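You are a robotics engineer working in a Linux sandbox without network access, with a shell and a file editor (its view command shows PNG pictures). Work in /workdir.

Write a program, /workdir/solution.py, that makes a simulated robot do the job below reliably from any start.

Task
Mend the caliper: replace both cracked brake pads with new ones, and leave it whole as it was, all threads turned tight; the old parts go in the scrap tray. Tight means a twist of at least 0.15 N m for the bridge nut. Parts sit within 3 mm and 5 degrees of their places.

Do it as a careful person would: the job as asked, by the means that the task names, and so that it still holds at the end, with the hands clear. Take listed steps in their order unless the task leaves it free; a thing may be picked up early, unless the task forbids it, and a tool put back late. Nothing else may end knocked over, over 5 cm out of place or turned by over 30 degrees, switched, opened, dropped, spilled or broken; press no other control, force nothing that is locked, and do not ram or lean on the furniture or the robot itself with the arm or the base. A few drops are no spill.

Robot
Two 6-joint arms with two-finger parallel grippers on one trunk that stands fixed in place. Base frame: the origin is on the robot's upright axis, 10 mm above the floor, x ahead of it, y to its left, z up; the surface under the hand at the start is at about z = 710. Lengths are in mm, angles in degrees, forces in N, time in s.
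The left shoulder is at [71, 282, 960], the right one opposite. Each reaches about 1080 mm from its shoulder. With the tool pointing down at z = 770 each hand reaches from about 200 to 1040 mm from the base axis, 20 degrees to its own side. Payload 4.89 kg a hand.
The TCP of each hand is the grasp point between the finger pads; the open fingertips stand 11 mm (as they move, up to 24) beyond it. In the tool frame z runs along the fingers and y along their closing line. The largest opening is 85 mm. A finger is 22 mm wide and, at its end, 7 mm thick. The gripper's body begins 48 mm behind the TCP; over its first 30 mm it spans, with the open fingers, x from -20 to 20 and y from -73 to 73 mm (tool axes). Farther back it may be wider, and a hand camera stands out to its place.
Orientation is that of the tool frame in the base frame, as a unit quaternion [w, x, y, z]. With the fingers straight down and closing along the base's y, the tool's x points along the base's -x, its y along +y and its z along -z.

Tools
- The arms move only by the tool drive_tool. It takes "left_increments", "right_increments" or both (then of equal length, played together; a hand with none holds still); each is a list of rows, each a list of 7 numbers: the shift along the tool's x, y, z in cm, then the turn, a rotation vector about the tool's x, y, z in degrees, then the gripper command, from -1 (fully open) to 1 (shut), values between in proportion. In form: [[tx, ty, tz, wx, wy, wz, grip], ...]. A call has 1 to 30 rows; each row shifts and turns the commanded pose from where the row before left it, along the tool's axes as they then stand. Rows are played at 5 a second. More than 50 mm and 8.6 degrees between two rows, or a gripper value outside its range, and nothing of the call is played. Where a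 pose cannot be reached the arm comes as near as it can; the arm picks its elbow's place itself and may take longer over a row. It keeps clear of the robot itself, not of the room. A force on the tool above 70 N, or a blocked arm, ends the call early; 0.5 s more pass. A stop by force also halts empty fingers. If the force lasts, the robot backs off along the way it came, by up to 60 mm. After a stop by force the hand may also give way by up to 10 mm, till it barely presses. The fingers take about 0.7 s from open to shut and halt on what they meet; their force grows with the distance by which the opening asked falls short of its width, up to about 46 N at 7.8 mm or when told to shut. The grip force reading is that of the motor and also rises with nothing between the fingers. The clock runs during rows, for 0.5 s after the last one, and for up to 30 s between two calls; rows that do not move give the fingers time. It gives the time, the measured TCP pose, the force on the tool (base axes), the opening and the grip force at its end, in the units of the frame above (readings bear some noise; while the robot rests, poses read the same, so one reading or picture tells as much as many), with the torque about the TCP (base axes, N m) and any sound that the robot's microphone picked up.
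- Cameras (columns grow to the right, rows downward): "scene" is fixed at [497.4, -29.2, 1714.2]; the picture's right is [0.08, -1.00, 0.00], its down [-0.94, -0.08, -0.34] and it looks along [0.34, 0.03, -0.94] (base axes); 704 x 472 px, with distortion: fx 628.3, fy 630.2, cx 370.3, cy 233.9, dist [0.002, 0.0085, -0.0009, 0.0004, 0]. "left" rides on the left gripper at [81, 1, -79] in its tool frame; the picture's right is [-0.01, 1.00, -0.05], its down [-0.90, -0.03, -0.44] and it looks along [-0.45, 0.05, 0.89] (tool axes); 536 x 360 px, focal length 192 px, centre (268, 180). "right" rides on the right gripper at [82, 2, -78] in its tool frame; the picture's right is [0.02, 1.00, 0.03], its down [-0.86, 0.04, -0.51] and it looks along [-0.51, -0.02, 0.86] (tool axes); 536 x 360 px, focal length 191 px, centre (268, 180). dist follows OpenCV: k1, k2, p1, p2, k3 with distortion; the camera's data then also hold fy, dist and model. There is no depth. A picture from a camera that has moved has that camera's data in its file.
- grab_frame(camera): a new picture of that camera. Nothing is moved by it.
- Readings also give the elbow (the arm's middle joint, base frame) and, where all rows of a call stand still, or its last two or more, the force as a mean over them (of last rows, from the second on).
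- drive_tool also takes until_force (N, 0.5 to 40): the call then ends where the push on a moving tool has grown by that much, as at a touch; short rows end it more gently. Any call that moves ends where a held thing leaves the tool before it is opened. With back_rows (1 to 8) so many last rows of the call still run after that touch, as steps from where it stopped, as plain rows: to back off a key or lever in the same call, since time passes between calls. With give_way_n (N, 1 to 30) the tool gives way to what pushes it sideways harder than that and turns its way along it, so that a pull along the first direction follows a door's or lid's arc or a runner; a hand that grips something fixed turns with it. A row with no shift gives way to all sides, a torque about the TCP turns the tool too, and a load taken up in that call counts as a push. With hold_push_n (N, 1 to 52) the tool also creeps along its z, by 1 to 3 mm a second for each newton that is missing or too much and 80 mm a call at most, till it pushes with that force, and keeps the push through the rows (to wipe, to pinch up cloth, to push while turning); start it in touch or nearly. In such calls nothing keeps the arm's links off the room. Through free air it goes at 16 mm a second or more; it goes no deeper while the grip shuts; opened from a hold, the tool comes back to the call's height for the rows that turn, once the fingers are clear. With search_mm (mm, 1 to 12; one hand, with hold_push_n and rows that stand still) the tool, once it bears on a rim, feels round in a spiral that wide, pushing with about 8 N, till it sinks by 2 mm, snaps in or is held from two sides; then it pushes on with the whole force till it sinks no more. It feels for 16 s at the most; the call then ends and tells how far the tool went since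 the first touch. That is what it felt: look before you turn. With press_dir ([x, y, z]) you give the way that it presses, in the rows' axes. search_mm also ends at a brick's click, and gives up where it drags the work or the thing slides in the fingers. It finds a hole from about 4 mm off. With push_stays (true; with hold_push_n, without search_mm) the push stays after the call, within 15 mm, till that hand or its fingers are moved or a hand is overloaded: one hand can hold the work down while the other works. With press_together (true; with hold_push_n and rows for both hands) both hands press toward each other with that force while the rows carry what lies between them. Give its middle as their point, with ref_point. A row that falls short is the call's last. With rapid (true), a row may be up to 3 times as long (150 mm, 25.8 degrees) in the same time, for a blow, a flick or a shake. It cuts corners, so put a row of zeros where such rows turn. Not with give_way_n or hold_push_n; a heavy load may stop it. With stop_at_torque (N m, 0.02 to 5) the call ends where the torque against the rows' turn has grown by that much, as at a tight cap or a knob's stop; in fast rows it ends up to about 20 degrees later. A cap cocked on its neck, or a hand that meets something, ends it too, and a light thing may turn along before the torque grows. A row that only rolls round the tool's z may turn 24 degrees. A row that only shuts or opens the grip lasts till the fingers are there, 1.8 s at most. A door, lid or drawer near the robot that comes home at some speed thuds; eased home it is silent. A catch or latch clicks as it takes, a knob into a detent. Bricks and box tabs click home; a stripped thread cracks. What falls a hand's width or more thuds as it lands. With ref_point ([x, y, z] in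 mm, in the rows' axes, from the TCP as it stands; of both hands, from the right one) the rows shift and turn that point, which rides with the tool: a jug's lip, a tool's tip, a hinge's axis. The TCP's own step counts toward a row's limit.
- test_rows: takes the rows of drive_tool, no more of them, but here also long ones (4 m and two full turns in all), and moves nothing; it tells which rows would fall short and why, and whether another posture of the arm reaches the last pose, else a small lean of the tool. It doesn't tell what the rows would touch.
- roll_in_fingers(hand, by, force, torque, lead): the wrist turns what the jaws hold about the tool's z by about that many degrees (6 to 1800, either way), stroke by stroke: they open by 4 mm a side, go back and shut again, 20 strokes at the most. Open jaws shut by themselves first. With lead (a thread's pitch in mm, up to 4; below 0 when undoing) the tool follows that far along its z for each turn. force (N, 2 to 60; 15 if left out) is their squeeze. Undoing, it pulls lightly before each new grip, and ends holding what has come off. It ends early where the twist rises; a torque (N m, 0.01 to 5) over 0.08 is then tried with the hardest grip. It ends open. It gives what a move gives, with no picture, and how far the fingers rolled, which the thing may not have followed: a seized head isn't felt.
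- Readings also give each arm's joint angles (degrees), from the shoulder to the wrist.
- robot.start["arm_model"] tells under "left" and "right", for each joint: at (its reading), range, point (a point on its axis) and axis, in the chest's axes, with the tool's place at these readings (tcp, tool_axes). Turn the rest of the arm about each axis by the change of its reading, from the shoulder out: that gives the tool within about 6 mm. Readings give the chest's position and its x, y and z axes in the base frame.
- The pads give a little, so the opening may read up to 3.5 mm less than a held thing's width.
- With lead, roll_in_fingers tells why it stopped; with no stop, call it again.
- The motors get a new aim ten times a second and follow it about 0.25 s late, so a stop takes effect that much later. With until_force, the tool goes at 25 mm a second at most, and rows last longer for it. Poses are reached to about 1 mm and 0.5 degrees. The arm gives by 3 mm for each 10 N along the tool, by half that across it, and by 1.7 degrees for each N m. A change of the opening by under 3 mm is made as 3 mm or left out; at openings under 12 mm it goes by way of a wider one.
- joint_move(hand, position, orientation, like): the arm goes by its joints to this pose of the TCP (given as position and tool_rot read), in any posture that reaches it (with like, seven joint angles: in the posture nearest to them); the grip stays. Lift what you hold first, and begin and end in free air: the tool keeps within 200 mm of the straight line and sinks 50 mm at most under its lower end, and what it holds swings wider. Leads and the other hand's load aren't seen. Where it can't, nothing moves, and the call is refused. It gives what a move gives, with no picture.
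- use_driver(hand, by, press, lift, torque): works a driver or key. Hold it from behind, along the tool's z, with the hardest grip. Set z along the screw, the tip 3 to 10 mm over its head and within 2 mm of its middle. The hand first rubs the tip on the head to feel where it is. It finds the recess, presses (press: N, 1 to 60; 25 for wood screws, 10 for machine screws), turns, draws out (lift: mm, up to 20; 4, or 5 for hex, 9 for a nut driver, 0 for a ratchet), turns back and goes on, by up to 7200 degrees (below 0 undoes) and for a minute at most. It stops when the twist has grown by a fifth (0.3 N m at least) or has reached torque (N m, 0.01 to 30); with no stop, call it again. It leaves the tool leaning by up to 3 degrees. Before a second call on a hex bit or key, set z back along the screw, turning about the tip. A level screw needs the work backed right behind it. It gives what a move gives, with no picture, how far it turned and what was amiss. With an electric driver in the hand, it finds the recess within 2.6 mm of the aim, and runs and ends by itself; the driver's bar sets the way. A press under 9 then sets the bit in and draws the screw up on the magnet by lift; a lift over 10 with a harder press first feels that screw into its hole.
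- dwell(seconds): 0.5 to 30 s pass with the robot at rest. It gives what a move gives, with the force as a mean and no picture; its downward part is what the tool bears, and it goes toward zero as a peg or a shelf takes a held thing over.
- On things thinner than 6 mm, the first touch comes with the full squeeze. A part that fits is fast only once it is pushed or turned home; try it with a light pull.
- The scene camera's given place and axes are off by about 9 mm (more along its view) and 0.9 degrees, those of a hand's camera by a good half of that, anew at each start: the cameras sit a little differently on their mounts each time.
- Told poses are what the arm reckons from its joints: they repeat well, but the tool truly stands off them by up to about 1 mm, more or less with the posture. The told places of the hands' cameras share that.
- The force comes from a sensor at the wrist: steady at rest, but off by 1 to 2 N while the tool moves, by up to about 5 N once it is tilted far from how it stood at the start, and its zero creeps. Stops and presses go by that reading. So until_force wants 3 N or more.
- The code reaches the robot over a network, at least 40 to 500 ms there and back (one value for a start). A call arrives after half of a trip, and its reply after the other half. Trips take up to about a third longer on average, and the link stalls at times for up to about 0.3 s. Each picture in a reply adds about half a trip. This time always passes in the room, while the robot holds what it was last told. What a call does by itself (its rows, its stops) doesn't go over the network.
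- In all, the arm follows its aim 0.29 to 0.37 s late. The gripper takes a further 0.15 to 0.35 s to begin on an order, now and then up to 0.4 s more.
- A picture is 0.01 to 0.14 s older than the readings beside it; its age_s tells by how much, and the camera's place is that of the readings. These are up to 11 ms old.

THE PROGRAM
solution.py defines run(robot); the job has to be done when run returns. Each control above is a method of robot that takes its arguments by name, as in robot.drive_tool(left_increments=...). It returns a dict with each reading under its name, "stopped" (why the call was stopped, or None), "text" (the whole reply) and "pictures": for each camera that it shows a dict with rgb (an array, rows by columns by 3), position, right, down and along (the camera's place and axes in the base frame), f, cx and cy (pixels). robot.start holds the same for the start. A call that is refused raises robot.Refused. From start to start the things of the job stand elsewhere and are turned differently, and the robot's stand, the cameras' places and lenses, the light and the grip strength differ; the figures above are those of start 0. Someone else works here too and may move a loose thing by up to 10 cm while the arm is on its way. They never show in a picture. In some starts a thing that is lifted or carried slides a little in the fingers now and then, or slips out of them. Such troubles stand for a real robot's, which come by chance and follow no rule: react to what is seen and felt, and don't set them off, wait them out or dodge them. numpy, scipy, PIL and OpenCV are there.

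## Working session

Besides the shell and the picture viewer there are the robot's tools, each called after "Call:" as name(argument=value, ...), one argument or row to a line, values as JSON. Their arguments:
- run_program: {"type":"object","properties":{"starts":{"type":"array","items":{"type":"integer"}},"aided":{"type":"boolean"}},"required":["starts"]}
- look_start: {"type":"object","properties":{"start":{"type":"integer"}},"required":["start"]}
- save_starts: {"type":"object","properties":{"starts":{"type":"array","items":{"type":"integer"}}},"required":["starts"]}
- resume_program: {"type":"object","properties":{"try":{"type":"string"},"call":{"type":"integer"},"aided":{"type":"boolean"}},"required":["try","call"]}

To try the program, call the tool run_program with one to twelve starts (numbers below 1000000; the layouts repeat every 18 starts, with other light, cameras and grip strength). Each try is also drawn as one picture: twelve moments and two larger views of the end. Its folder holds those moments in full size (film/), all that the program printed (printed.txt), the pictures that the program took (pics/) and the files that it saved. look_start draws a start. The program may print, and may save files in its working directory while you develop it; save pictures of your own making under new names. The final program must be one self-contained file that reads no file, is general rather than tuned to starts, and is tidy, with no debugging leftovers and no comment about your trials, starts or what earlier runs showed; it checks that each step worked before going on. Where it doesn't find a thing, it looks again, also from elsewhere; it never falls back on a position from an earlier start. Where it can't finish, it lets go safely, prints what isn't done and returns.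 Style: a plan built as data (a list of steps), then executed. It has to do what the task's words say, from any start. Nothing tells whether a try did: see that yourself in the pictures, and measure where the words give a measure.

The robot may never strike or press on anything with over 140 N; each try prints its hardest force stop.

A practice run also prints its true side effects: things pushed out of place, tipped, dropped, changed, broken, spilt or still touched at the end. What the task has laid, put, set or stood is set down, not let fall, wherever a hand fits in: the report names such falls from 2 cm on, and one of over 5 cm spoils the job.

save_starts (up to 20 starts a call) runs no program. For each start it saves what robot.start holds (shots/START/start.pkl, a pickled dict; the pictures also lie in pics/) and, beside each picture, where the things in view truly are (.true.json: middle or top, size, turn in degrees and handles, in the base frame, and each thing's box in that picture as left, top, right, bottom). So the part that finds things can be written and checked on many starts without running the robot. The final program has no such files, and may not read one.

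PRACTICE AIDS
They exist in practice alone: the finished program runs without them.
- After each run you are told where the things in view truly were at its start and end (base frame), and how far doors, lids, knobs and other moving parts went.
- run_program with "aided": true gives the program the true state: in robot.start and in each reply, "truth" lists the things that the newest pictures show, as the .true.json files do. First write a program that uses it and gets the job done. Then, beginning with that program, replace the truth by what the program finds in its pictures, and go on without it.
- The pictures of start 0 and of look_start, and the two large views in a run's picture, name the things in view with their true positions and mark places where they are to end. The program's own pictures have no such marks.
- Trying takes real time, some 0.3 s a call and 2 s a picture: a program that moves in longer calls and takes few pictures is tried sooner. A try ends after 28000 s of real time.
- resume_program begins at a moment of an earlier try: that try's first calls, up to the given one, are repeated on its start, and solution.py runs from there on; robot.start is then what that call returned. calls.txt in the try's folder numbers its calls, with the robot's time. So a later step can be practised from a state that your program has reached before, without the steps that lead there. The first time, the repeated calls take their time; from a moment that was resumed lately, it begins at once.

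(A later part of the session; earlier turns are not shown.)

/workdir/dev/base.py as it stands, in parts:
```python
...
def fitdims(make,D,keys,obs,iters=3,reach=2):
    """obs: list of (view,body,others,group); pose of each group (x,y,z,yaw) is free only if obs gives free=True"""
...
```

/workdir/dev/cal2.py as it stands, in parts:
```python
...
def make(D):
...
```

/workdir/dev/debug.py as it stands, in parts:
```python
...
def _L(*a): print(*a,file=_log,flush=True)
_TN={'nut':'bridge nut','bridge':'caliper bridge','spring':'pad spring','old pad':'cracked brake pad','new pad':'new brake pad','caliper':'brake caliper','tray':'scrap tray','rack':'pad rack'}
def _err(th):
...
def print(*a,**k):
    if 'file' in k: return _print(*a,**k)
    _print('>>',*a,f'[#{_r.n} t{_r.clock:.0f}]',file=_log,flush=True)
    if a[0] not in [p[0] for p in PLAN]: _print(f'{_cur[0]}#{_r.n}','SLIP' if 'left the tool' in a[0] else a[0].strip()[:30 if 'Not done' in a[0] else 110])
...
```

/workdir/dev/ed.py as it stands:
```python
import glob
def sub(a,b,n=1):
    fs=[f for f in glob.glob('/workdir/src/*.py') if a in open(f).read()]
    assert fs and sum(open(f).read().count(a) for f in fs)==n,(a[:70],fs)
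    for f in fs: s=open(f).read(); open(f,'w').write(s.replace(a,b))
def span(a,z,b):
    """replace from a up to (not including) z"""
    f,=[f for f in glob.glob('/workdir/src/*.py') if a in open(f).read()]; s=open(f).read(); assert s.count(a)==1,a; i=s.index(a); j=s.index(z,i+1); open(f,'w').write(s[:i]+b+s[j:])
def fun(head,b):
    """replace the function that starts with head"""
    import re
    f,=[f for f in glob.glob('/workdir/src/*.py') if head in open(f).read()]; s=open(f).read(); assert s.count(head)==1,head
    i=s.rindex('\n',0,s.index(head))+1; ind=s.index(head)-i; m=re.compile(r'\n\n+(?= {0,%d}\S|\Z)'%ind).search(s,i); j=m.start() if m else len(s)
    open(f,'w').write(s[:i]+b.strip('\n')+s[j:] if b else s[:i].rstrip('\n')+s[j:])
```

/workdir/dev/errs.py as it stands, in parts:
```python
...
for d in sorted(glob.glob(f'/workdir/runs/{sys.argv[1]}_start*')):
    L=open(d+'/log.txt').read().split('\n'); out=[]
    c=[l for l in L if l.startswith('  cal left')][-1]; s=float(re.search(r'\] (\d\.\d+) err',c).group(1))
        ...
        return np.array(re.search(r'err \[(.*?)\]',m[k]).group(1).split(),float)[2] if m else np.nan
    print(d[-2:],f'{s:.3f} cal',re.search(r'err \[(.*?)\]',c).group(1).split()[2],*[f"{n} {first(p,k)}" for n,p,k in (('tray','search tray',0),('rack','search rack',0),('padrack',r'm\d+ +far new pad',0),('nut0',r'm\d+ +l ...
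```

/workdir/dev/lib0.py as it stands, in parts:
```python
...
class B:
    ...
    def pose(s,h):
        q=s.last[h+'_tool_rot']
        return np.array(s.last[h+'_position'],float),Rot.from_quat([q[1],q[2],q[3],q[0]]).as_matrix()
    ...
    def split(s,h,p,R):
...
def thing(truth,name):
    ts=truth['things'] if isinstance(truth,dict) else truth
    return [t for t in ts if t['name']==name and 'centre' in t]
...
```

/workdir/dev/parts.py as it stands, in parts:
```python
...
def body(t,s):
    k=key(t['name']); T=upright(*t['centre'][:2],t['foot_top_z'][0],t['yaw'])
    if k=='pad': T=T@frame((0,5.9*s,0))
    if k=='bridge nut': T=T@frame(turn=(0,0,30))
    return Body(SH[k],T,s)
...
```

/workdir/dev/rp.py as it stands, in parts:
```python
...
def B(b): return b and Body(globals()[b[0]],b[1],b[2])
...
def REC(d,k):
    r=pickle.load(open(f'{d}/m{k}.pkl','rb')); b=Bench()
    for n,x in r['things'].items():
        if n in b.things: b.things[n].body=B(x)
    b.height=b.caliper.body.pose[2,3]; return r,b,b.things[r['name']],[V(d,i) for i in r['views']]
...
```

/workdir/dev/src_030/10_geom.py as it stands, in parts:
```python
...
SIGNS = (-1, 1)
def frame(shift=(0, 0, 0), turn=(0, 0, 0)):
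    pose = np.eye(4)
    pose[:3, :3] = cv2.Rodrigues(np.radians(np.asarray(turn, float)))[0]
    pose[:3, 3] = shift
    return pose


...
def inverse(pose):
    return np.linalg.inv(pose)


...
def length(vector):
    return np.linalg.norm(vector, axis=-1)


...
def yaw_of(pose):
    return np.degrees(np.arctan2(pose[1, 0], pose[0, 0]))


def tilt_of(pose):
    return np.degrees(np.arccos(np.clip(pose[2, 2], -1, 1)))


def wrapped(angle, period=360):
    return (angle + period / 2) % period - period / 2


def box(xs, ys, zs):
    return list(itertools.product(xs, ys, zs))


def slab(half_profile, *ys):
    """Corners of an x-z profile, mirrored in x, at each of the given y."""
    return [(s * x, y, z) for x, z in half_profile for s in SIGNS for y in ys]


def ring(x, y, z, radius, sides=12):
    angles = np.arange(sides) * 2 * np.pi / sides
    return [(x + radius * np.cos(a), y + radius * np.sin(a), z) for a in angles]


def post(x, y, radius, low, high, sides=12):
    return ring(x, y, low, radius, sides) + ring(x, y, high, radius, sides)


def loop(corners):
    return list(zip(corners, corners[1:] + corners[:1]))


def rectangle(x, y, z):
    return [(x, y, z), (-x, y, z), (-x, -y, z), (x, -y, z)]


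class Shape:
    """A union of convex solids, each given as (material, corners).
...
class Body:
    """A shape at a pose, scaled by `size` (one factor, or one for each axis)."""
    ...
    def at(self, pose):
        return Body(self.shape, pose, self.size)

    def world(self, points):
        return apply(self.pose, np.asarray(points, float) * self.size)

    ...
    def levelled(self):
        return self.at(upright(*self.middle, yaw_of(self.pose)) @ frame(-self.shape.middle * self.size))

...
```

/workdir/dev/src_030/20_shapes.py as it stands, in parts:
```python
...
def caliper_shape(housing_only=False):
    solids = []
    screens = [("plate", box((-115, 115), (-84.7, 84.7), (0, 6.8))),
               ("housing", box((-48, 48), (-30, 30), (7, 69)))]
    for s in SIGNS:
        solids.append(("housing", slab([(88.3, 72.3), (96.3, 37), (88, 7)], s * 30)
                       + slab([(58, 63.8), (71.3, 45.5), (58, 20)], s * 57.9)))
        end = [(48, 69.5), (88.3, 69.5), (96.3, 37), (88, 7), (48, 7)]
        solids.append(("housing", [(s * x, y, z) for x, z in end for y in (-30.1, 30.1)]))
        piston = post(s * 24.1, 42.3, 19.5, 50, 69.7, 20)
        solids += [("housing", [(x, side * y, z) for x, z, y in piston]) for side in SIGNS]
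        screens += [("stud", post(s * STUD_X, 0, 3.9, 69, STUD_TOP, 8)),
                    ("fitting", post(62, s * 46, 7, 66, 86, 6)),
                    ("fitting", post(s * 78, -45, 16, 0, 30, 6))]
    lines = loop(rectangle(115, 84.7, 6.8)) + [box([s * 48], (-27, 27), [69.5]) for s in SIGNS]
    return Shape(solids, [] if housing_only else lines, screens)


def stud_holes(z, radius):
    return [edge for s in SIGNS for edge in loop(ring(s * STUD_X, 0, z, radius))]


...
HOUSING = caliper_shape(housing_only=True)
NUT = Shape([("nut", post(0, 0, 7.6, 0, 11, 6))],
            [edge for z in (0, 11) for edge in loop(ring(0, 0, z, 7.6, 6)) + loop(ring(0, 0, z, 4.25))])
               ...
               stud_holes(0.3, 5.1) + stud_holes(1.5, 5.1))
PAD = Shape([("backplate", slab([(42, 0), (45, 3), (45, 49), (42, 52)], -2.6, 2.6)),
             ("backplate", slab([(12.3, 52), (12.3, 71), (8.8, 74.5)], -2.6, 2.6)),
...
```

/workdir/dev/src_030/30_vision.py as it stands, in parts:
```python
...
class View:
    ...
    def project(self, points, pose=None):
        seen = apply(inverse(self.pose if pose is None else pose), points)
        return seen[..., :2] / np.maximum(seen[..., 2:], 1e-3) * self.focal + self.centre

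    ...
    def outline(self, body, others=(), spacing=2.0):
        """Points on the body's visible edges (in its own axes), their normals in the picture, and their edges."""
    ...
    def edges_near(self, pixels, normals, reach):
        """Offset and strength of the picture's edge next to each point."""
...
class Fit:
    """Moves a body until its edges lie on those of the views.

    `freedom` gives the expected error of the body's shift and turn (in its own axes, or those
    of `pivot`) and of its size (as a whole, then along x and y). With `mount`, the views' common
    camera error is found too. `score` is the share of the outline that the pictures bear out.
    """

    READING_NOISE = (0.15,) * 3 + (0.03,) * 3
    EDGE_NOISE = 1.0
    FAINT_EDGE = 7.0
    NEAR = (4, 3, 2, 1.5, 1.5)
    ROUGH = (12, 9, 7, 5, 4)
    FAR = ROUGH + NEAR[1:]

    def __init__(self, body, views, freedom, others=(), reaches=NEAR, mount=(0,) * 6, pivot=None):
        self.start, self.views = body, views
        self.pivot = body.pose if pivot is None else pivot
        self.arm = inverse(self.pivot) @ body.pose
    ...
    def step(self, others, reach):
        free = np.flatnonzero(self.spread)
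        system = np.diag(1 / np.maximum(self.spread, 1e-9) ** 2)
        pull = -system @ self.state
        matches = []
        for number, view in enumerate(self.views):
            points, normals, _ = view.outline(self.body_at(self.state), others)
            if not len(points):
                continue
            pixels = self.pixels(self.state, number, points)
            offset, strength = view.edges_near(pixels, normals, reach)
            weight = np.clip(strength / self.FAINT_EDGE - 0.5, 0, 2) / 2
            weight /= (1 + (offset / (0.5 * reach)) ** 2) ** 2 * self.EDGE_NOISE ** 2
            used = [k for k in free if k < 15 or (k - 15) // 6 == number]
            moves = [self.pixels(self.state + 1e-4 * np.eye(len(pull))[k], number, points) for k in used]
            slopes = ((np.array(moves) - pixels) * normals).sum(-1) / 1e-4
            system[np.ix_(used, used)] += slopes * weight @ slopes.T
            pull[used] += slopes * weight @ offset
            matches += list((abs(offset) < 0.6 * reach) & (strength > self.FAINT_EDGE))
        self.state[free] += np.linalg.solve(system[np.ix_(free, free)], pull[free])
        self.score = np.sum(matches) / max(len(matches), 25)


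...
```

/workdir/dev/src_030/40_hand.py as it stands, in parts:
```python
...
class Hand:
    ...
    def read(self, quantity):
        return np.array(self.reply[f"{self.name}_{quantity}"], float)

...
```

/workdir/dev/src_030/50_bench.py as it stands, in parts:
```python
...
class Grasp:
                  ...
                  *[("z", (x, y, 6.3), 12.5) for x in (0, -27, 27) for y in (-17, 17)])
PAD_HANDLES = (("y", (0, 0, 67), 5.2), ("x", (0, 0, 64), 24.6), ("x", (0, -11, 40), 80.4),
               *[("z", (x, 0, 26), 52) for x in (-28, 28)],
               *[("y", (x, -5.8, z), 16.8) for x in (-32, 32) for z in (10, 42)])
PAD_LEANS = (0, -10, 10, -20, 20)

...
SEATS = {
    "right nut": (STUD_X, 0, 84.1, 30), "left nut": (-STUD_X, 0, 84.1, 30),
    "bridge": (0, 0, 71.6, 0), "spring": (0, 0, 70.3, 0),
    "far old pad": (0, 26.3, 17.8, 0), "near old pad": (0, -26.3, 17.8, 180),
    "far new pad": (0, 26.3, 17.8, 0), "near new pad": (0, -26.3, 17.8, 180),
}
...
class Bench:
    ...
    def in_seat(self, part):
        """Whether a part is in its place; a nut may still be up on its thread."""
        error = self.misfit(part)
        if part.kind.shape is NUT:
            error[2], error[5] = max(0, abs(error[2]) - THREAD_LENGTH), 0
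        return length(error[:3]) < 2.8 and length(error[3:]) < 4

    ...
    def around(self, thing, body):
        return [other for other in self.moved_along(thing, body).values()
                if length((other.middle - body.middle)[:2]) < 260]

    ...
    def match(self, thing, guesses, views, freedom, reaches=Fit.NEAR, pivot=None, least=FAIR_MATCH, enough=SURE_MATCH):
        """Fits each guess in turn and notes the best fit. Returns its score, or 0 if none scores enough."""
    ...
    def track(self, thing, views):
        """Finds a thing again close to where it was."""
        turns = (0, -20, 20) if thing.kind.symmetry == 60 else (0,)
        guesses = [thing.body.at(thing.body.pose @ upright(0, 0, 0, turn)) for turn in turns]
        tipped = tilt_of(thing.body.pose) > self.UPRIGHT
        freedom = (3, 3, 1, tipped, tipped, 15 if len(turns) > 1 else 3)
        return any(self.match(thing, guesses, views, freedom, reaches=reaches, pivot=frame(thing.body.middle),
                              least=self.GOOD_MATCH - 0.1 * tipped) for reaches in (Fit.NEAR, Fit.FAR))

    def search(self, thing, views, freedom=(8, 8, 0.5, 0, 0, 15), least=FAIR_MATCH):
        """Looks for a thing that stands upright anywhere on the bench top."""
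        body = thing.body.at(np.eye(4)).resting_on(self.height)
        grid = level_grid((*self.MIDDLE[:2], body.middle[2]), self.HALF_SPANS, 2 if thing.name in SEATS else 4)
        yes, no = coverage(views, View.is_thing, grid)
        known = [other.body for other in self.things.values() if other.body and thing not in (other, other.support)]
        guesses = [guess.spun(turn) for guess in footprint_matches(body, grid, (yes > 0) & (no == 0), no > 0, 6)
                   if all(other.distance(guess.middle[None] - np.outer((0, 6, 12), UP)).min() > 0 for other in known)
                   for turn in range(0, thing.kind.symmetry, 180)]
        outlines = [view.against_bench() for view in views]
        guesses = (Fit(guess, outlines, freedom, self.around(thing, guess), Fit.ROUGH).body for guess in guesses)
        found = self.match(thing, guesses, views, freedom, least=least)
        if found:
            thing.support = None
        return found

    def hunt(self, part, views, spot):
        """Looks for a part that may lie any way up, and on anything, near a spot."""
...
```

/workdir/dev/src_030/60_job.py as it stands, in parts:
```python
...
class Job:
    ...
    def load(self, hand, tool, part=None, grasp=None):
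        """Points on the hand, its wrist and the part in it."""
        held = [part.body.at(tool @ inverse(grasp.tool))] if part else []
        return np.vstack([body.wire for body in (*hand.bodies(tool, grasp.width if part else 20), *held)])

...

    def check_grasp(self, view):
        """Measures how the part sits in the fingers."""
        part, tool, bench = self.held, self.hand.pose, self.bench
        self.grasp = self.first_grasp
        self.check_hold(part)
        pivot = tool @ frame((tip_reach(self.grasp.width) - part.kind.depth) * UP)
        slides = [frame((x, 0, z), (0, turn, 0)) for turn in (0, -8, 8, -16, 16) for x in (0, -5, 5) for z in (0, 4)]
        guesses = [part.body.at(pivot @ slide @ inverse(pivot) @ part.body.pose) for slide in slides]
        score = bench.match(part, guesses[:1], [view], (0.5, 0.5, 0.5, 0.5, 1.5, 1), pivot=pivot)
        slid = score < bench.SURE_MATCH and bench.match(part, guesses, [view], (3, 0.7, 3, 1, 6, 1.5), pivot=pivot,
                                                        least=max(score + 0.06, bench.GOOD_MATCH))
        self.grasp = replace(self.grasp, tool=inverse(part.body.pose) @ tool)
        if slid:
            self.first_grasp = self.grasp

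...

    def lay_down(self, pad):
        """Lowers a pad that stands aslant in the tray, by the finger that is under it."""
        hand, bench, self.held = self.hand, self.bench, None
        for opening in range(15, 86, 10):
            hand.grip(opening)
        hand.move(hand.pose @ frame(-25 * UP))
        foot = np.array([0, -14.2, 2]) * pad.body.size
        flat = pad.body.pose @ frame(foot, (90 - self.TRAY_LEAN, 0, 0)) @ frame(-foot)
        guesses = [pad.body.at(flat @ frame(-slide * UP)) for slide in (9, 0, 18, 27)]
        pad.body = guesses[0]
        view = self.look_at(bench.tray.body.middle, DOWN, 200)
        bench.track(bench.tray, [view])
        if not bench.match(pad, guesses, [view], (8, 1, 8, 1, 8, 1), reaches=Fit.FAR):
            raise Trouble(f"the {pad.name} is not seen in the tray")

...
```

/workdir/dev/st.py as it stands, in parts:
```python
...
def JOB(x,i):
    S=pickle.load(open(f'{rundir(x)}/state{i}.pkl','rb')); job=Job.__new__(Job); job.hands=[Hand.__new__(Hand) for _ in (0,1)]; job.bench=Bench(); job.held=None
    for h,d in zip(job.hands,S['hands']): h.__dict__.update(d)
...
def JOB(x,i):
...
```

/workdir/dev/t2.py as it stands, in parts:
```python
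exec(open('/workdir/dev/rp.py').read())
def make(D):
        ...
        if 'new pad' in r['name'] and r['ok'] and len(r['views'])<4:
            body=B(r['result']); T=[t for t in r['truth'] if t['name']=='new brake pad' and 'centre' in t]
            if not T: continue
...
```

View /workdir/dev/a.png

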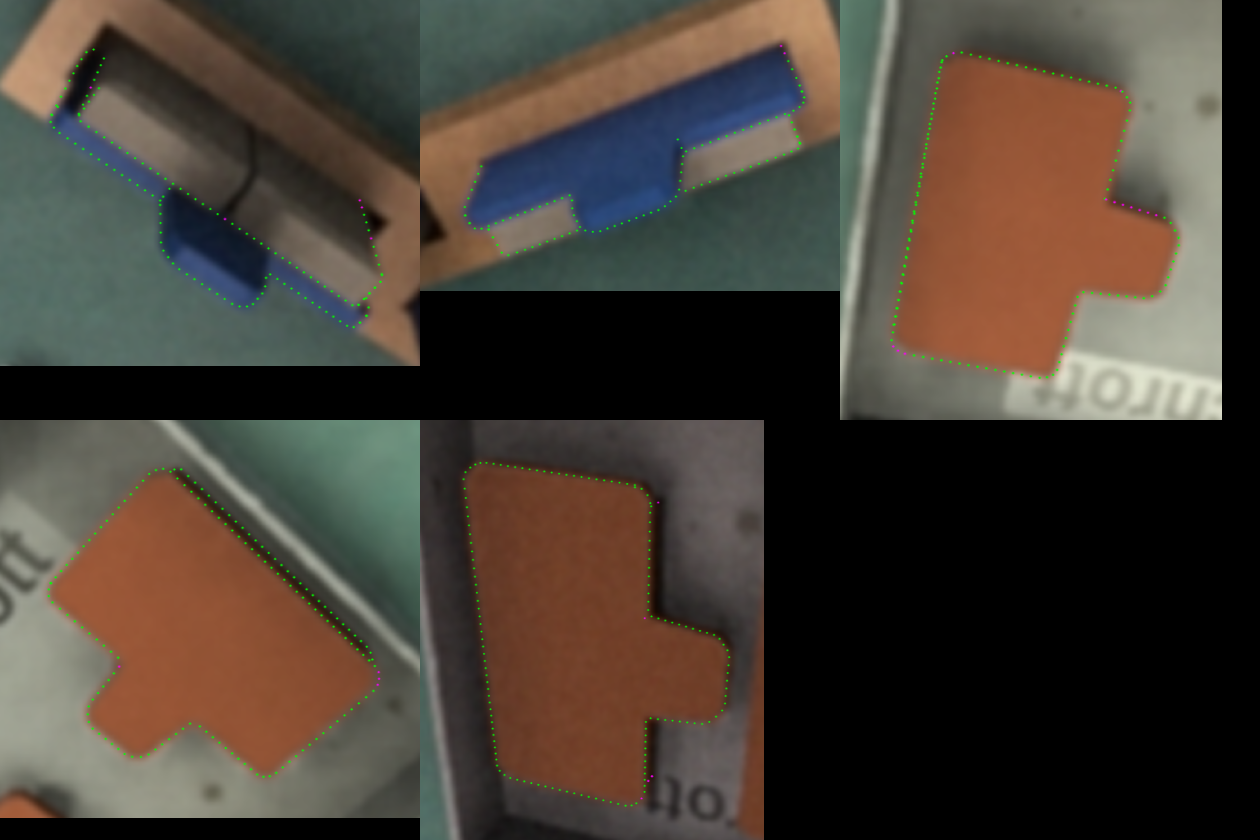

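```bash
cd /workdir && nproc && python - <<'E'
exec(open('dev/ed.py').read())
span('PAD = Shape(','RACK = ','''PAD = Shape([("backplate", slab([(42.5, 0), (45, 3.1), (45, 47.1), (42.5, 50.2)], -2.5, 2.5)),
             ("backplate", slab([(13.8, 50.2), (11.8, 70.5), (7.8, 74.3)], -2.5, 2.5)),
             ("lining", box((-40.2, 40.2), (-12.4, -2.5), (0, 49.6)) + box((-36.8, 36.8), [-14.6], (3.6, 45.7)))],
            [box([s * x], ys, [z]) for s in SIGNS
             for x, ys, z in ((45, (-2.5, 2.5), 47.1), (13.8, (-2.5, 2.5), 50.2), (40.2, (-12.4, -2.5), 49.6))])
''')
span('PAD_HANDLES =','PAD_LEANS =','''PAD_HANDLES = (("y", (0, 0, 67), 5.2), ("x", (0, 0, 64), 25), ("x", (0, -10, 38), 80.4),
               *[("z", (x, 0, 25), 50) for x in (-28, 28)],
               *[("y", (x, -6, z), 17) for x in (-30, 30) for z in (11, 39)])
''')
E
cat > dev/bm.py <<'E'
# replays recorded track / check_grasp matches with the current source
import os; os.environ['OMP_NUM_THREADS']=os.environ['OPENBLAS_NUM_THREADS']='1'
exec(open('/workdir/dev/rp.py').read()); cv2.setNumThreads(0)
from multiprocessing import Pool
from types import SimpleNamespace as NS
TN={'nut':'bridge nut','bridge':'caliper bridge','spring':'pad spring','old pad':'cracked brake pad','new pad':'new brake pad','caliper':'brake caliper','tray':'scrap tray','rack':'pad rack'}
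def kind(n): return [k for k in TN if n.endswith(k)][0]
def tru(r,body):
    T=[t for t in r['truth'] or [] if t['name']==TN[kind(r['name'])] and 'centre' in t]
    return min(T,key=lambda t:length(body.middle-t['centre'])) if T else None
def records(runs,pred):
    out=[]
    for run in runs:
        for d in sorted(glob.glob(f'/workdir/runs/{run}_start*')):
            for l in open(d+'/log.txt'):
                if l.startswith('  m') and pred(l): out.append((d,l.split()[0][1:]))
    return out
def tag(a): return a[0].split('/')[-1].replace('_start','/')+':m'+a[1]
def grasp1(a):
    r,b,th,vs=REC(*a)
    if r['freedom'][0]>1: return None
    th.body=B(r['guesses'][0]); job=Job.__new__(Job); job.bench=b; job.held=th; tool=vs[0].tool; job.hand=NS(pose=tool,read=lambda q:90)
    tip=(inverse(tool)@r['k']['pivot'])[2,3]+th.kind.depth; w=2*(6+np.sqrt(max(0,57**2-(tip+32.8)**2)))
    job.first_grasp=Grasp(inverse(th.body.pose)@tool,w,w+10); t=tru(r,th.body)
    if not t: return None
    e0=length(th.body.middle-t['centre']); job.check_grasp(vs[0])
    return tag(a),kind(th.name),e0,(th.body.middle-t['centre'])@tool[:3,:3],tilt_of(th.body.pose)-t['tilt']
def report(R,worst=4):
    for k in TN:
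        X=[x for x in R if x and x[1]==k]
        if not X: continue
        E=np.array([np.r_[x[3],x[4]] for x in X]); print(f'{k:8s} n{len(X)} rms',np.sqrt((E**2).mean(0)).round(2),'p95',np.percentile(abs(E),95,axis=0).round(1))
        for x in sorted(X,key=lambda x:-length(x[3])-abs(x[4]))[:worst]:
            if length(x[3])+abs(x[4])>5: print('     ',x[0],round(x[2],2),x[3].round(1),round(x[4],1))
if sys.argv[0].endswith('bm.py'):
    if len(sys.argv)>3: exec(sys.argv[3])
    runs=sys.argv[2].split(',')
    if sys.argv[1]=='grasp': report(Pool().map(grasp1,records(runs,lambda l:'check_grasp' in l),4))
E
time python dev/bm.py grasp 028,030
```

```text
2
nut      n58 rms [0.76 0.55 1.08 0.59] p95 [1.5 1.1 1.9 1. ]
      030/53:m15 1.49 [-1.6 -0.6  3.9] 0.7
bridge   n27 rms [0.5  0.45 0.93 0.38] p95 [0.9 0.8 1.6 0.6]
spring   n28 rms [0.47 0.3  0.56 0.43] p95 [0.9 0.5 1.  0.7]
old pad  n29 rms [0.58 0.82 0.91 0.34] p95 [0.9 1.6 1.4 0.6]
new pad  n65 rms [0.9  0.38 2.4  0.99] p95 [1.7 0.8 3.5 1.5]
      030/41:m73 11.78 [-4.5 -0.  16.2] 1.5
      030/46:m84 3.68 [-1.  -0.1 -0.9] -4.5
      030/46:m87 1.67 [-1.9  0.1  0.2] -3.8
      030/46:m91 1.58 [-1.8 -0.2  0.4] -3.7
real	0m24.630s
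user	0m46.272s
sys	0m0.637s
```

```bash
cd /workdir && cat >> dev/bm.py <<'E'
def track1(a):
    r,b,th,vs=REC(*a)
    if tuple(r['k'].get('reaches',()))!=(4,3,2,1.5,1.5) or r['freedom'][:2]!=(3,3): return None
    th.body=B(r['guesses'][0]); t=tru(r,th.body)
    if not t or length(th.body.middle-t['centre'])>5 or abs(tilt_of(th.body.pose)-t['tilt'])>5: return None
    for o in b.things.values():
        if o.body and o.name in SEATS and b.in_seat(o): o.support=b.caliper
    sc=[]; m=Bench.match
    def mm(s,*a,**k): k['least']=.3; x=m(s,*a,**k); sc.append(x); return x
    b.match=lambda *a,**k:mm(b,*a,**k); b.track(th,vs)
    return tag(a),kind(th.name),sc[0],(th.body.middle-t['centre'])@th.body.pose[:3,:3],wrapped(yaw_of(th.body.pose)-t['yaw']-30*('nut' in th.name),th.kind.symmetry)*(t['tilt']<5)/(5 if 'nut' in th.name else 1)
if sys.argv[0].endswith('bm.py') and sys.argv[1]=='track':
    R=[x for x in Pool().map(track1,records(runs,lambda l:l.split()[1] not in('hunt','search','check_grasp','lay_down')),8) if x]; report(R,2)
    for k in TN:
        X=sorted([x for x in R if x[1]==k],key=lambda x:x[2]); print(k,np.percentile([x[2] for x in X],[5,50]),[(x[0],round(float(x[2]),2)) for x in X[:3]])
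E
python dev/bm.py track 028,030
python - <<'E'
exec(open('/workdir/dev/ed.py').read())
sub('''        matches = []
        for number, view in enumerate(self.views):''','''        matched = total = 0
        for number, view in enumerate(self.views):''')
sub('''            matches += list((abs(offset) < 0.6 * reach) & (strength > self.FAINT_EDGE))
''','''            rarity = 1 / (((normals @ normals.T) ** 2).mean(1) + 0.15)  # a few crosswise edges tell as much as long ones
            matched += rarity[(abs(offset) < 0.6 * reach) & (strength > self.FAINT_EDGE)].sum() / rarity.mean()
            total += len(points)
''')
sub('self.score = np.sum(matches) / max(len(matches), 25)','self.score = matched / max(total, 25)')
E
echo; python dev/bm.py track 028,030 | grep -v rms; python dev/bm.py grasp 028,030
```

```text
nut      n320 rms [0.6  0.57 0.87 0.6 ] p95 [1.2 1.2 1.6 1.3]
bridge   n111 rms [0.51 0.41 1.02 0.26] p95 [0.9 0.7 1.8 0.4]
spring   n119 rms [0.47 0.45 0.76 0.3 ] p95 [1.  0.7 1.6 0.5]
old pad  n88 rms [0.95 0.68 0.63 0.93] p95 [2.  1.5 1.2 1.8]
      030/36:m43 0.62 [-0.9  0.6  1.1] 3.8
new pad  n141 rms [0.67 0.42 1.15 0.45] p95 [1.2 0.8 2.3 0.7]
caliper  n336 rms [0.55 0.49 0.59 0.27] p95 [1.  1.  1.2 0.4]
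tray     n50 rms [0.9  1.04 1.27 0.38] p95 [1.5 1.7 2.4 0.7]
rack     n40 rms [0.43 0.53 1.31 0.35] p95 [0.8 0.8 2.3 0.5]
nut [0.85 0.96] [('030/49:m111', 0.79), ('028/6:m12', 0.8), ('030/49:m102', 0.8)]
bridge [0.81 0.91] [('030/53:m159', 0.72), ('030/49:m20', 0.73), ('030/49:m91', 0.73)]
spring [0.87 0.96] [('030/38:m68', 0.71), ('030/38:m73', 0.72), ('030/38:m75', 0.81)]
old pad [0.69 0.92] [('030/36:m41', 0.56), ('030/53:m34', 0.59), ('030/36:m43', 0.62)]
new pad [0.7  0.93] [('030/53:m96', 0.67), ('028/3:m59', 0.68), ('030/48:m55', 0.68)]
caliper [0.83 0.93] [('030/46:m126', 0.75), ('030/49:m109', 0.78), ('030/41:m116', 0.79)]
tray [0.74 0.95] [('030/47:m44', 0.7), ('030/48:m35', 0.73), ('030/46:m36', 0.74)]
rack [0.96 1.  ] [('030/50:m45', 0.95), ('030/51:m61', 0.95), ('030/53:m88', 0.96)]

      030/36:m43 0.56 [-0.9  0.6  1.1] 3.8
nut [0.85 0.96] [('028/6:m12', 0.8), ('030/49:m111', 0.8), ('030/49:m102', 0.8)]
bridge [0.76 0.89] [('030/53:m159', 0.69), ('030/49:m20', 0.71), ('030/49:m91', 0.72)]
spring [0.85 0.96] [('030/38:m68', 0.77), ('030/38:m73', 0.78), ('030/43:m30', 0.79)]
old pad [0.68 0.88] [('030/36:m41', 0.51), ('030/41:m40', 0.52), ('030/36:m43', 0.56)]
new pad [0.76 0.94] [('028/3:m68', 0.6), ('028/3:m59', 0.66), ('030/51:m69', 0.7)]
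caliper [0.83 0.93] [('030/46:m126', 0.77), ('030/49:m109', 0.79), ('030/41:m116', 0.8)]
tray [0.76 0.96] [('030/48:m35', 0.73), ('030/46:m36', 0.75), ('030/47:m44', 0.75)]
rack [0.96 1.  ] [('030/53:m88', 0.93), ('030/53:m82', 0.94), ('030/49:m49', 0.96)]
nut      n58 rms [0.74 0.56 0.96 0.58] p95 [1.4 1.1 1.8 1. ]
bridge   n27 rms [0.53 0.45 0.95 0.39] p95 [1.  0.8 1.6 0.6]
spring   n28 rms [0.46 0.3  0.56 0.48] p95 [0.9 0.5 1.  0.8]
old pad  n29 rms [0.53 0.82 0.91 0.34] p95 [0.9 1.6 1.4 0.6]
new pad  n65 rms [0.77 0.39 2.3  0.48] p95 [0.9 0.8 2.8 1. ]
      030/41:m73 11.78 [-4.5 -0.  16.2] 1.5
```

```bash
cd /workdir && python dev/rp.py 6 320 030/36:m41,m43 030/41:m40 030/53:m34,m159 028/3:m68,m59 030/51:m69 030/49:m20 030/38:m68 030/48:m35
```

```text
(no output)
```

View /workdir/dev/a.png

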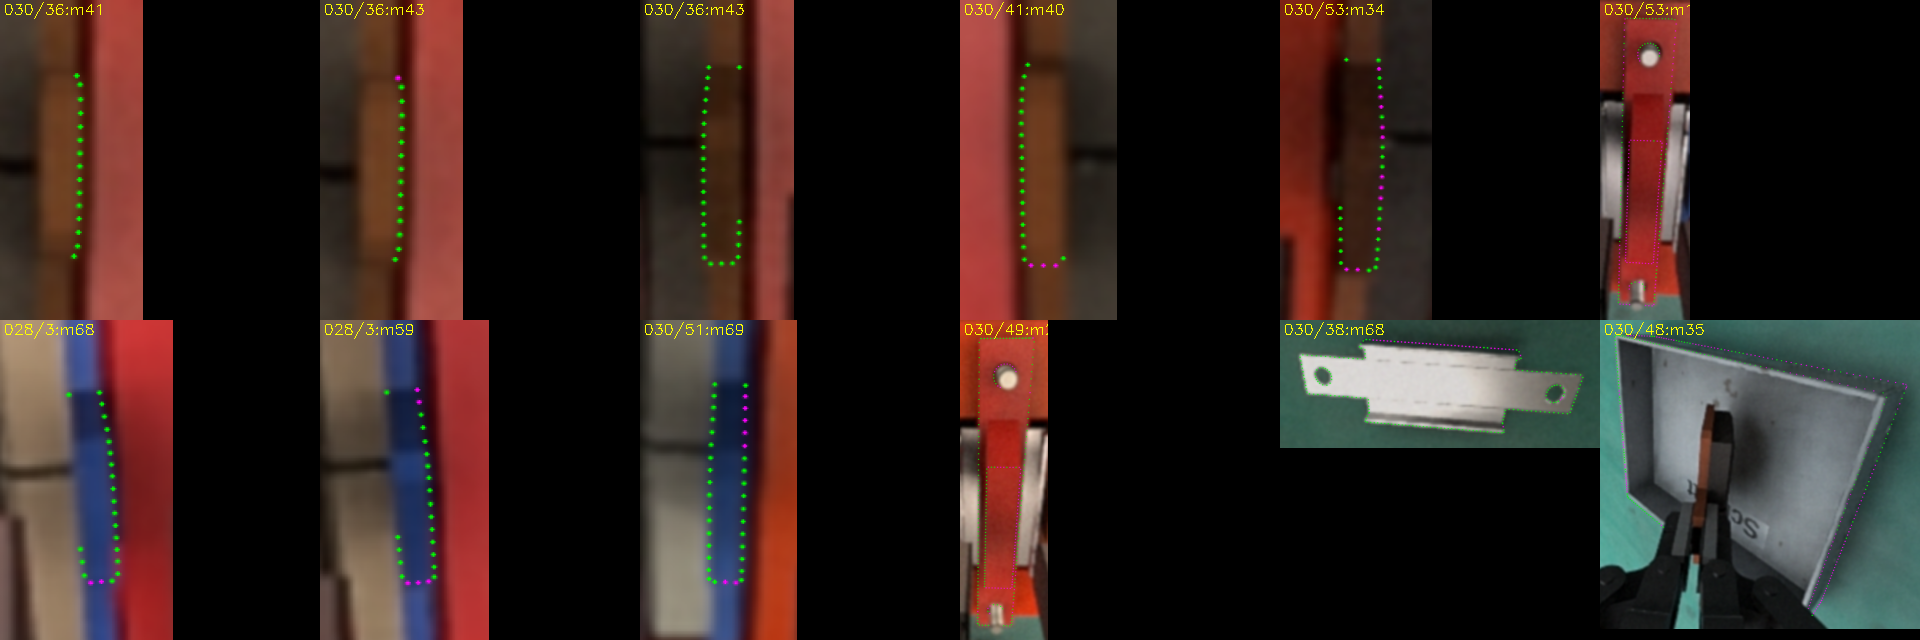

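```bash
cd /workdir && python - <<'E'
exec(open('/workdir/dev/ed.py').read())
sub('''               ("housing", box((-48, 48), (-30, 30), (7, 69)))]''','''               ("housing", box((-48, 48), (-30, 30), (7, 65)))]''')
sub('''            rarity = 1 / (((normals @ normals.T) ** 2).mean(1) + 0.15)  # a few crosswise edges tell as much as long ones
            matched += rarity[(abs(offset) < 0.6 * reach) & (strength > self.FAINT_EDGE)].sum() / rarity.mean()
''','''            leeway = max(0.6 * reach, self.SHAPE_ERROR * view.focal / length(self.start.middle - view.pose[:3, 3]))
            rarity = 1 / (((normals @ normals.T) ** 2).mean(1) + 0.15)  # short crosswise edges tell as much as long ones
            matched += rarity[(abs(offset) < leeway) & (strength > self.FAINT_EDGE)].sum() / rarity.mean()
''')
sub('''    EDGE_NOISE = 1.0
''','''    EDGE_NOISE, SHAPE_ERROR = 1.0, 0.7
''')
E
python dev/bm.py track 028,030; python dev/bm.py grasp 028,030
cat > dev/t2.py <<'E'
exec(open('/workdir/dev/rp.py').read())
for d in sorted(glob.glob('/workdir/runs/030_start*')):
    r=pickle.load(open(f'{d}/m1.pkl','rb')); t=[t for k in range(1,50,3) for t in pickle.load(open(f'{d}/m{k}.pkl','rb'))['truth'] if t['name']=='scrap tray' and 'centre' in t][0]
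    print(d[-2:],t['size'],(r['result'][2]*(194,148,35)).round(),end=' | ')
E
python dev/t2.py
```

```text
nut      n320 rms [0.6  0.57 0.87 0.6 ] p95 [1.2 1.2 1.6 1.3]
bridge   n111 rms [0.51 0.41 1.02 0.26] p95 [0.9 0.7 1.8 0.4]
spring   n119 rms [0.47 0.45 0.76 0.3 ] p95 [1.  0.7 1.6 0.5]
old pad  n88 rms [0.62 0.44 0.81 0.27] p95 [1.1 0.8 1.5 0.4]
new pad  n141 rms [0.65 0.38 1.13 0.31] p95 [1.3 0.7 2.3 0.5]
caliper  n336 rms [0.55 0.49 0.59 0.27] p95 [1.  1.  1.2 0.4]
tray     n50 rms [0.9  1.04 1.27 0.38] p95 [1.5 1.7 2.4 0.7]
rack     n40 rms [0.43 0.53 1.31 0.35] p95 [0.8 0.8 2.3 0.5]
nut [0.85 0.96] [('028/6:m12', 0.8), ('030/49:m111', 0.8), ('030/48:m87', 0.82)]
bridge [0.76 0.89] [('030/53:m159', 0.69), ('030/49:m20', 0.71), ('030/49:m91', 0.72)]
spring [0.85 0.96] [('030/38:m68', 0.77), ('030/38:m73', 0.78), ('030/43:m71', 0.81)]
old pad [0.9  0.96] [('030/53:m34', 0.8), ('030/41:m31', 0.87), ('030/53:m42', 0.89)]
new pad [0.77 0.94] [('030/53:m96', 0.72), ('028/6:m61', 0.73), ('030/53:m90', 0.77)]
caliper [0.84 0.93] [('030/46:m126', 0.75), ('030/49:m109', 0.76), ('030/49:m110', 0.77)]
tray [0.76 0.96] [('030/48:m35', 0.73), ('030/46:m36', 0.75), ('030/47:m44', 0.75)]
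rack [0.96 1.  ] [('030/53:m88', 0.93), ('030/53:m82', 0.94), ('030/49:m49', 0.96)]
nut      n58 rms [0.72 0.56 0.94 0.58] p95 [1.4 1.1 1.8 1. ]
bridge   n27 rms [0.5  0.45 0.93 0.38] p95 [0.9 0.8 1.6 0.6]
spring   n28 rms [0.47 0.3  0.56 0.43] p95 [0.9 0.5 1.  0.7]
old pad  n29 rms [0.53 0.82 0.91 0.34] p95 [0.9 1.6 1.4 0.6]
new pad  n65 rms [0.77 0.39 2.3  0.48] p95 [0.9 0.8 2.8 1. ]
      030/41:m73 11.78 [-4.5 -0.  16.2] 1.5
36 [192.0, 152.0, 33.0] [194. 153.  30.] | 38 [199.0, 148.0, 36.0] [201. 150.  35.] | 41 [192.0, 144.0, 34.0] [192. 146.  37.] | 43 [189.0, 162.0, 34.0] [188. 161.  33.] | 45 [187.0, 151.0, 36.0] [187. 152.  35.] | 46 [200.0, 157.0, 36.0] [203. 155.  33.] | 47 [195.0, 161.0, 34.0] [196. 161.  33.] | 48 [193.0, 150.0, 36.0] [195. 152.  35.] | 49 [198.0, 141.0, 38.0] [200. 145.  35.] | 50 [201.0, 150.0, 34.0] [202. 153.  34.] | 51 [192.0, 152.0, 38.0] [193. 154.  33.] | 53 [186.0, 145.0, 35.0] [185. 144.  36.] | 
```

```bash
cd /workdir && cat > dev/t2.py <<'E'
exec(open('/workdir/dev/bm.py').read())
def gather(name,maxn=110):
    G=[]
    for a in records(['028','030'],lambda l:' '+name+' v[' in l and ' ok ' in l):
        r=pickle.load(open(f'{a[0]}/m{a[1]}.pkl','rb')); body=B(r['result']); t=tru(r,body)
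        if not t or t['tilt']>0 or length(body.middle-t['centre'])>5 or len(r['views']) in (2,4): continue
        _,b,th,vs=REC(*a); body=body.levelled(); G.append((body.at(frame(t['centre']-body.middle)@body.pose),vs,b.around(th,body)))
    return G[::max(1,len(G)//maxn)]
def go(name,make,D,fixed=()):
    G=gather(name); print(name,len(G))
    for it in range(3):
        S=make(D); obs=[]; sc=[]; e=[]
        for body,vs,o in G:
            f=Fit(Body(S,body.pose,body.size),vs,(1,1,.15,0,0,3 if 'nut' in name else 1),o); obs+=[(v,f.body,o) for v in vs]; sc.append(f.score); e.append(f.state[:3])
        print(np.percentile(sc,[0,10,50]),np.mean(e,0)); fitdims(make,D,[k for k in D if k not in fixed],obs,2)
    ok=np.zeros((len(S.edges),2))
    for v,b,o in obs:
        P,N,E=v.outline(b,o)
        if not len(P): continue
        off,st=v.edges_near(v.project(b.world(P)),N,1.5); i=abs(E[:,None]-S.edges).sum((2,3)).argmin(1); np.add.at(ok,(i,0),(abs(off)<.9)&(st>7)); np.add.at(ok,(i,1),1)
    print([(S.edges[i].round().astype(int).tolist(),round(float(ok[i,0]/ok[i,1]),2)) for i in np.argsort(ok[:,0]-ok[:,1])[:6]])
def bridge(D): return Shape([("bridge", box((-D['L'],D['L']),(-D['w'],D['w']),(D['z0'],D['h']))),("bridge", slab([(D['r0'],D['h']),(D['r1'],D['H'])],-D['rw'],D['rw']))], stud_holes(D['z0'],D['r'])+stud_holes(D['h'],D['r'])+loop(rectangle(D['r1'],D['rw'],D['H']))+loop(rectangle(D['r0'],D['rw'],D['h']))[1::2])
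go('bridge',bridge,dict(L=82,w=10.8,z0=0,h=12.4,r0=50,r1=34,H=28.4,rw=7.1,r=4.85))
def spring(D): return Shape([("spring", box((-D['L'],D['L']),(-D['w'],D['w']),(D['z0'],D['z1']))),("spring", box((-D['l'],D['l']),(-D['W'],D['W']),(0,1)))]+[("spring", box((-D['l'],D['l']),(s*(D['W']-1),s*D['W']),(0,D['H']))) for s in SIGNS],stud_holes(D['z0'],D['r'])+stud_holes(D['z1'],D['r']))
go('spring',spring,dict(L=80,w=10.8,z0=.3,z1=1.5,l=42,W=20.8,H=12.5,r=5.1))
def nut(D): return Shape([("nut", post(0,0,D['R'],D['z0'],D['H'],6))],[e for z in (D['z0'],D['H']) for e in loop(ring(0,0,z,D['R'],6))+loop(ring(0,0,z,D['r']))])
go('left nut',nut,dict(R=7.6,z0=0,H=11,r=4.25))
E
python dev/t2.py
```

```text
bridge 109
[0.56 0.71 0.85] [ 0.18 -0.02 -0.05]
{'L': 81.81, 'w': 10.85, 'z0': 1.19, 'h': 11.94, 'r0': 49.95, 'r1': 34.05, 'H': 28.01, 'rw': 7.17, 'r': 4.82} med 0.19
[0.62 0.76 0.88] [ 0.2  -0.01 -0.03]
{'L': 81.74, 'w': 10.86, 'z0': 1.56, 'h': 11.75, 'r0': 49.96, 'r1': 34.07, 'H': 27.84, 'rw': 7.18, 'r': 4.81} med 0.186
[0.65 0.77 0.89] [ 0.2  -0.01 -0.01]
{'L': 81.72, 'w': 10.87, 'z0': 1.71, 'h': 11.67, 'r0': 49.97, 'r1': 34.07, 'H': 27.75, 'rw': 7.19, 'r': 4.82} med 0.186
[([[34, 7, 28], [-34, 7, 28]], 0.75), ([[-34, 7, 28], [-34, -7, 28]], 0.57), ([[34, -7, 28], [34, 7, 28]], 0.68), ([[-82, 11, 12], [82, 11, 12]], 0.96), ([[50, -7, 12], [50, 7, 12]], 0.71), ([[-34, -7, 28], [34, -7, 28]], 0.97)]
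spring 115
[0.78 0.9  0.96] [ 0.15 -0.01  0.  ]
{'L': 79.94, 'w': 10.84, 'z0': 0.66, 'z1': 1.23, 'l': 42.1, 'W': 20.97, 'H': 12.13, 'r': 5.04} med 0.205
[0.77 0.91 0.96] [ 0.14 -0.01  0.  ]
{'L': 79.92, 'w': 10.85, 'z0': 0.66, 'z1': 1.15, 'l': 42.11, 'W': 21.02, 'H': 11.92, 'r': 5.03} med 0.189
[0.78 0.91 0.96] [ 0.12 -0.01  0.01]
{'L': 79.91, 'w': 10.85, 'z0': 0.93, 'z1': 1.12, 'l': 42.1, 'W': 21.04, 'H': 11.8, 'r': 5.04} med 0.189
[([[-42, -21, 12], [42, -21, 12]], 0.92), ([[-42, 21, 12], [42, 21, 12]], 0.95), ([[42, 21, 0], [-42, 21, 0]], 0.81), ([[42, -20, 12], [42, -20, 0]], 0.77), ([[42, 20, 12], [42, 20, 0]], 0.78), ([[42, -21, 0], [-42, -21, 0]], 0.77)]
left nut 147
[0.78 0.86 0.97] [-0.01 -0.18 -0.  ]
{'R': 7.67, 'z0': 0.32, 'H': 10.88, 'r': 4.14} med 0.144
[0.76 0.85 0.97] [-0.01 -0.17 -0.  ]
{'R': 7.68, 'z0': 0.34, 'H': 10.86, 'r': 4.11} med 0.141
[0.76 0.85 0.97] [-0.   -0.16 -0.  ]
{'R': 7.68, 'z0': 0.33, 'H': 10.85, 'r': 4.1} med 0.141
[([[-4, -7, 0], [4, -7, 0]], 0.83), ([[-8, 0, 0], [-4, -7, 0]], 0.84), ([[-4, -7, 0], [-8, 0, 0]], 0.84), ([[-8, 0, 11], [-8, 0, 0]], 0.76), ([[4, -7, 11], [4, -7, 0]], 0.79), ([[4, -7, 0], [8, 0, 0]], 0.83)]
```

```bash
cd /workdir && python - <<'E'
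exec(open('/workdir/dev/ed.py').read())
span('NUT = Shape(','PAD = Shape(','''NUT = Shape([("nut", post(0, 0, 7.65, 0, 11, 6))],
            [edge for z in (0, 11) for edge in loop(ring(0, 0, z, 7.65, 6)) + loop(ring(0, 0, z, 4.15))])
BRIDGE = Shape([("bridge", box((-81.9, 81.9), (-10.8, 10.8), (0, 12))),
                ("bridge", slab([(50, 12), (34, 28)], -7.15, 7.15))],
               stud_holes(0, 4.85) + stud_holes(12, 4.85) + [box((-34, 34), [s * 7.15], [28]) for s in SIGNS])
SPRING = Shape([("spring", box((-80, 80), (-10.8, 10.8), (0.3, 1.3))),
                ("spring", box((-42, 42), (-21, 21), (0, 1)))]
               + [("spring", box((-42, 42), (s * 20, s * 21), (0, 12))) for s in SIGNS],
               stud_holes(0.3, 5.05) + stud_holes(1.3, 5.05))
''')
span('''        return any(self.match(thing, guesses, views, freedom, reaches=reaches''','''    def search(''','''        pivot = frame(thing.body.middle)
        score = self.match(thing, guesses, views, freedom, pivot=pivot)
        return (score > self.GOOD_MATCH or self.match(thing, guesses, views, freedom, reaches=Fit.FAR, pivot=pivot,
                                                      least=self.GOOD_MATCH) or score)

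''')
E
sed -i "s/if tuple(r\['k'\].get('reaches',()))!=/if tuple(r['k'].get('reaches',Fit.NEAR))!=/" dev/bm.py
cat >> dev/bm.py <<'E'
exec(open('/workdir/dev/st.py').read().split('\n',1)[1])
def huntjob(a):
    r,_,_,vs=REC(*a); job=JOB(tag(a).split(':')[0],1); b=job.bench
    for n,x in r['things'].items(): b.things[n].body=B(x); b.things[n].support=None
    for o in b.things.values():
        if o.name in SEATS and b.in_seat(o): o.support=b.caliper
    th=b.things[r['name']]; return r,job,b,th,vs
def hunt1(a):
    r,job,b,th,vs=huntjob(a); t0=time.process_time(); sc=[]; m=Bench.match
    def mm(s,*a,**k): x=m(s,*a,**k); sc.append(round(float(x),2)); return x
    b.match=lambda *a,**k:mm(b,*a,**k); ok=b.hunt(th,vs,r['spot'])
    T=[t for t in r['truth'] or [] if t['name']==TN[kind(th.name)] and 'centre' in t and all(length(o.body.middle-t['centre'])>5 for o in b.things.values() if o is not th and o.kind is th.kind)]
    t=min(T,key=lambda t:length(th.body.middle-t['centre'])) if T else None
    pickle.dump((ok,th.body.pose,th.support and th.support.name),open(f'{a[0]}/h{a[1]}.pkl','wb'))
    e=length(th.body.middle-t['centre']) if t else 99; tt=t and (min(t['tilt'],180-t['tilt']) if 'nut' in th.name else t['tilt'])
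    good=bool(ok) and e<3.5 and abs(tilt_of(th.body.pose)-tt)<5
    return good,f"{tag(a)} {kind(th.name)} {'ok' if ok else 'NO'} {sc} e{e:.1f} tilt {tilt_of(th.body.pose):.0f}/{tt} off {length((r['spot']-t['centre'])[:2]) if t else -1:.0f} {time.process_time()-t0:.0f}s"
def huntrecs(runs):
    out=[]; seen={}
    for a in records(runs,lambda l:l.split()[1]=='hunt'):
        r=pickle.load(open(f'{a[0]}/m{a[1]}.pkl','rb'))
        if r.get('spot') is None: continue
        key=(a[0],r['name'],str(sorted([(np.array(t['centre'])//6).tolist() for t in r['truth'] or [] if t['name']==TN[kind(r['name'])] and 'centre' in t])))
        if (key,tuple(r['views'])) in seen: continue
        seen[key,tuple(r['views'])]=1; seen[key]=seen.get(key,0)+1
        if seen[key]<=1: out.append(a)
    return out
if sys.argv[0].endswith('bm.py') and sys.argv[1]=='hunt':
    R=Pool().map(hunt1,huntrecs(runs),1); print(sum(g for g,_ in R),'of',len(R)); open('/workdir/dev/hunts.txt','w').write('\n'.join(s for g,s in R))
    for g,s in R:
        if not g: print(s)
E
python dev/bm.py track 028,030 | grep -E "^(nut|bridge|spring)"; time python dev/bm.py hunt 028,029,030
```

```text
nut      n320 rms [0.6  0.55 0.86 0.56] p95 [1.3 1.1 1.6 1.3]
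bridge   n111 rms [0.51 0.41 0.91 0.25] p95 [0.9 0.7 1.6 0.4]
spring   n119 rms [0.47 0.44 0.59 0.29] p95 [1.  0.7 1.1 0.5]
nut [0.85 0.96] [('030/53:m181', 0.79), ('028/6:m12', 0.79), ('030/49:m111', 0.79)]
bridge [0.84 0.95] [('030/49:m20', 0.8), ('030/49:m91', 0.8), ('030/48:m72', 0.82)]
spring [0.86 0.96] [('030/38:m68', 0.77), ('030/38:m73', 0.77), ('030/43:m71', 0.82)]
34 of 44
029/1:m16 nut ok [0.77, 0.0] e1.7 tilt 81/90 off 2 4s
029/1:m22 nut ok [0.72, 0.0] e4.1 tilt 71/90 off 32 5s
029/1:m48 nut ok [0.82, 0.0] e3.1 tilt 80/90 off 3 5s
029/1:m66 old pad ok [0.75, 0.0] e61.7 tilt 80/47 off 61 7s
029/10:m28 spring ok [0.92, 0.0] e9.8 tilt 178/0 off 23 5s
029/11:m126 nut ok [0.84, 0.87] e321.5 tilt 0/0 off 4 5s
029/11:m146 nut ok [0.73, 0.0] e483.0 tilt 56/0 off 322 5s
029/4:m109 nut ok [0.82, 0.0] e0.7 tilt 82/90 off 31 4s
029/7:m36 spring NO [0.0, 0.0] e99.2 tilt 0/35 off 78 6s
029/8:m25 nut ok [0.79, 0.0] e118.3 tilt 66/90 off 0 5s
real	2m3.733s
user	3m55.452s
sys	0m4.583s
```

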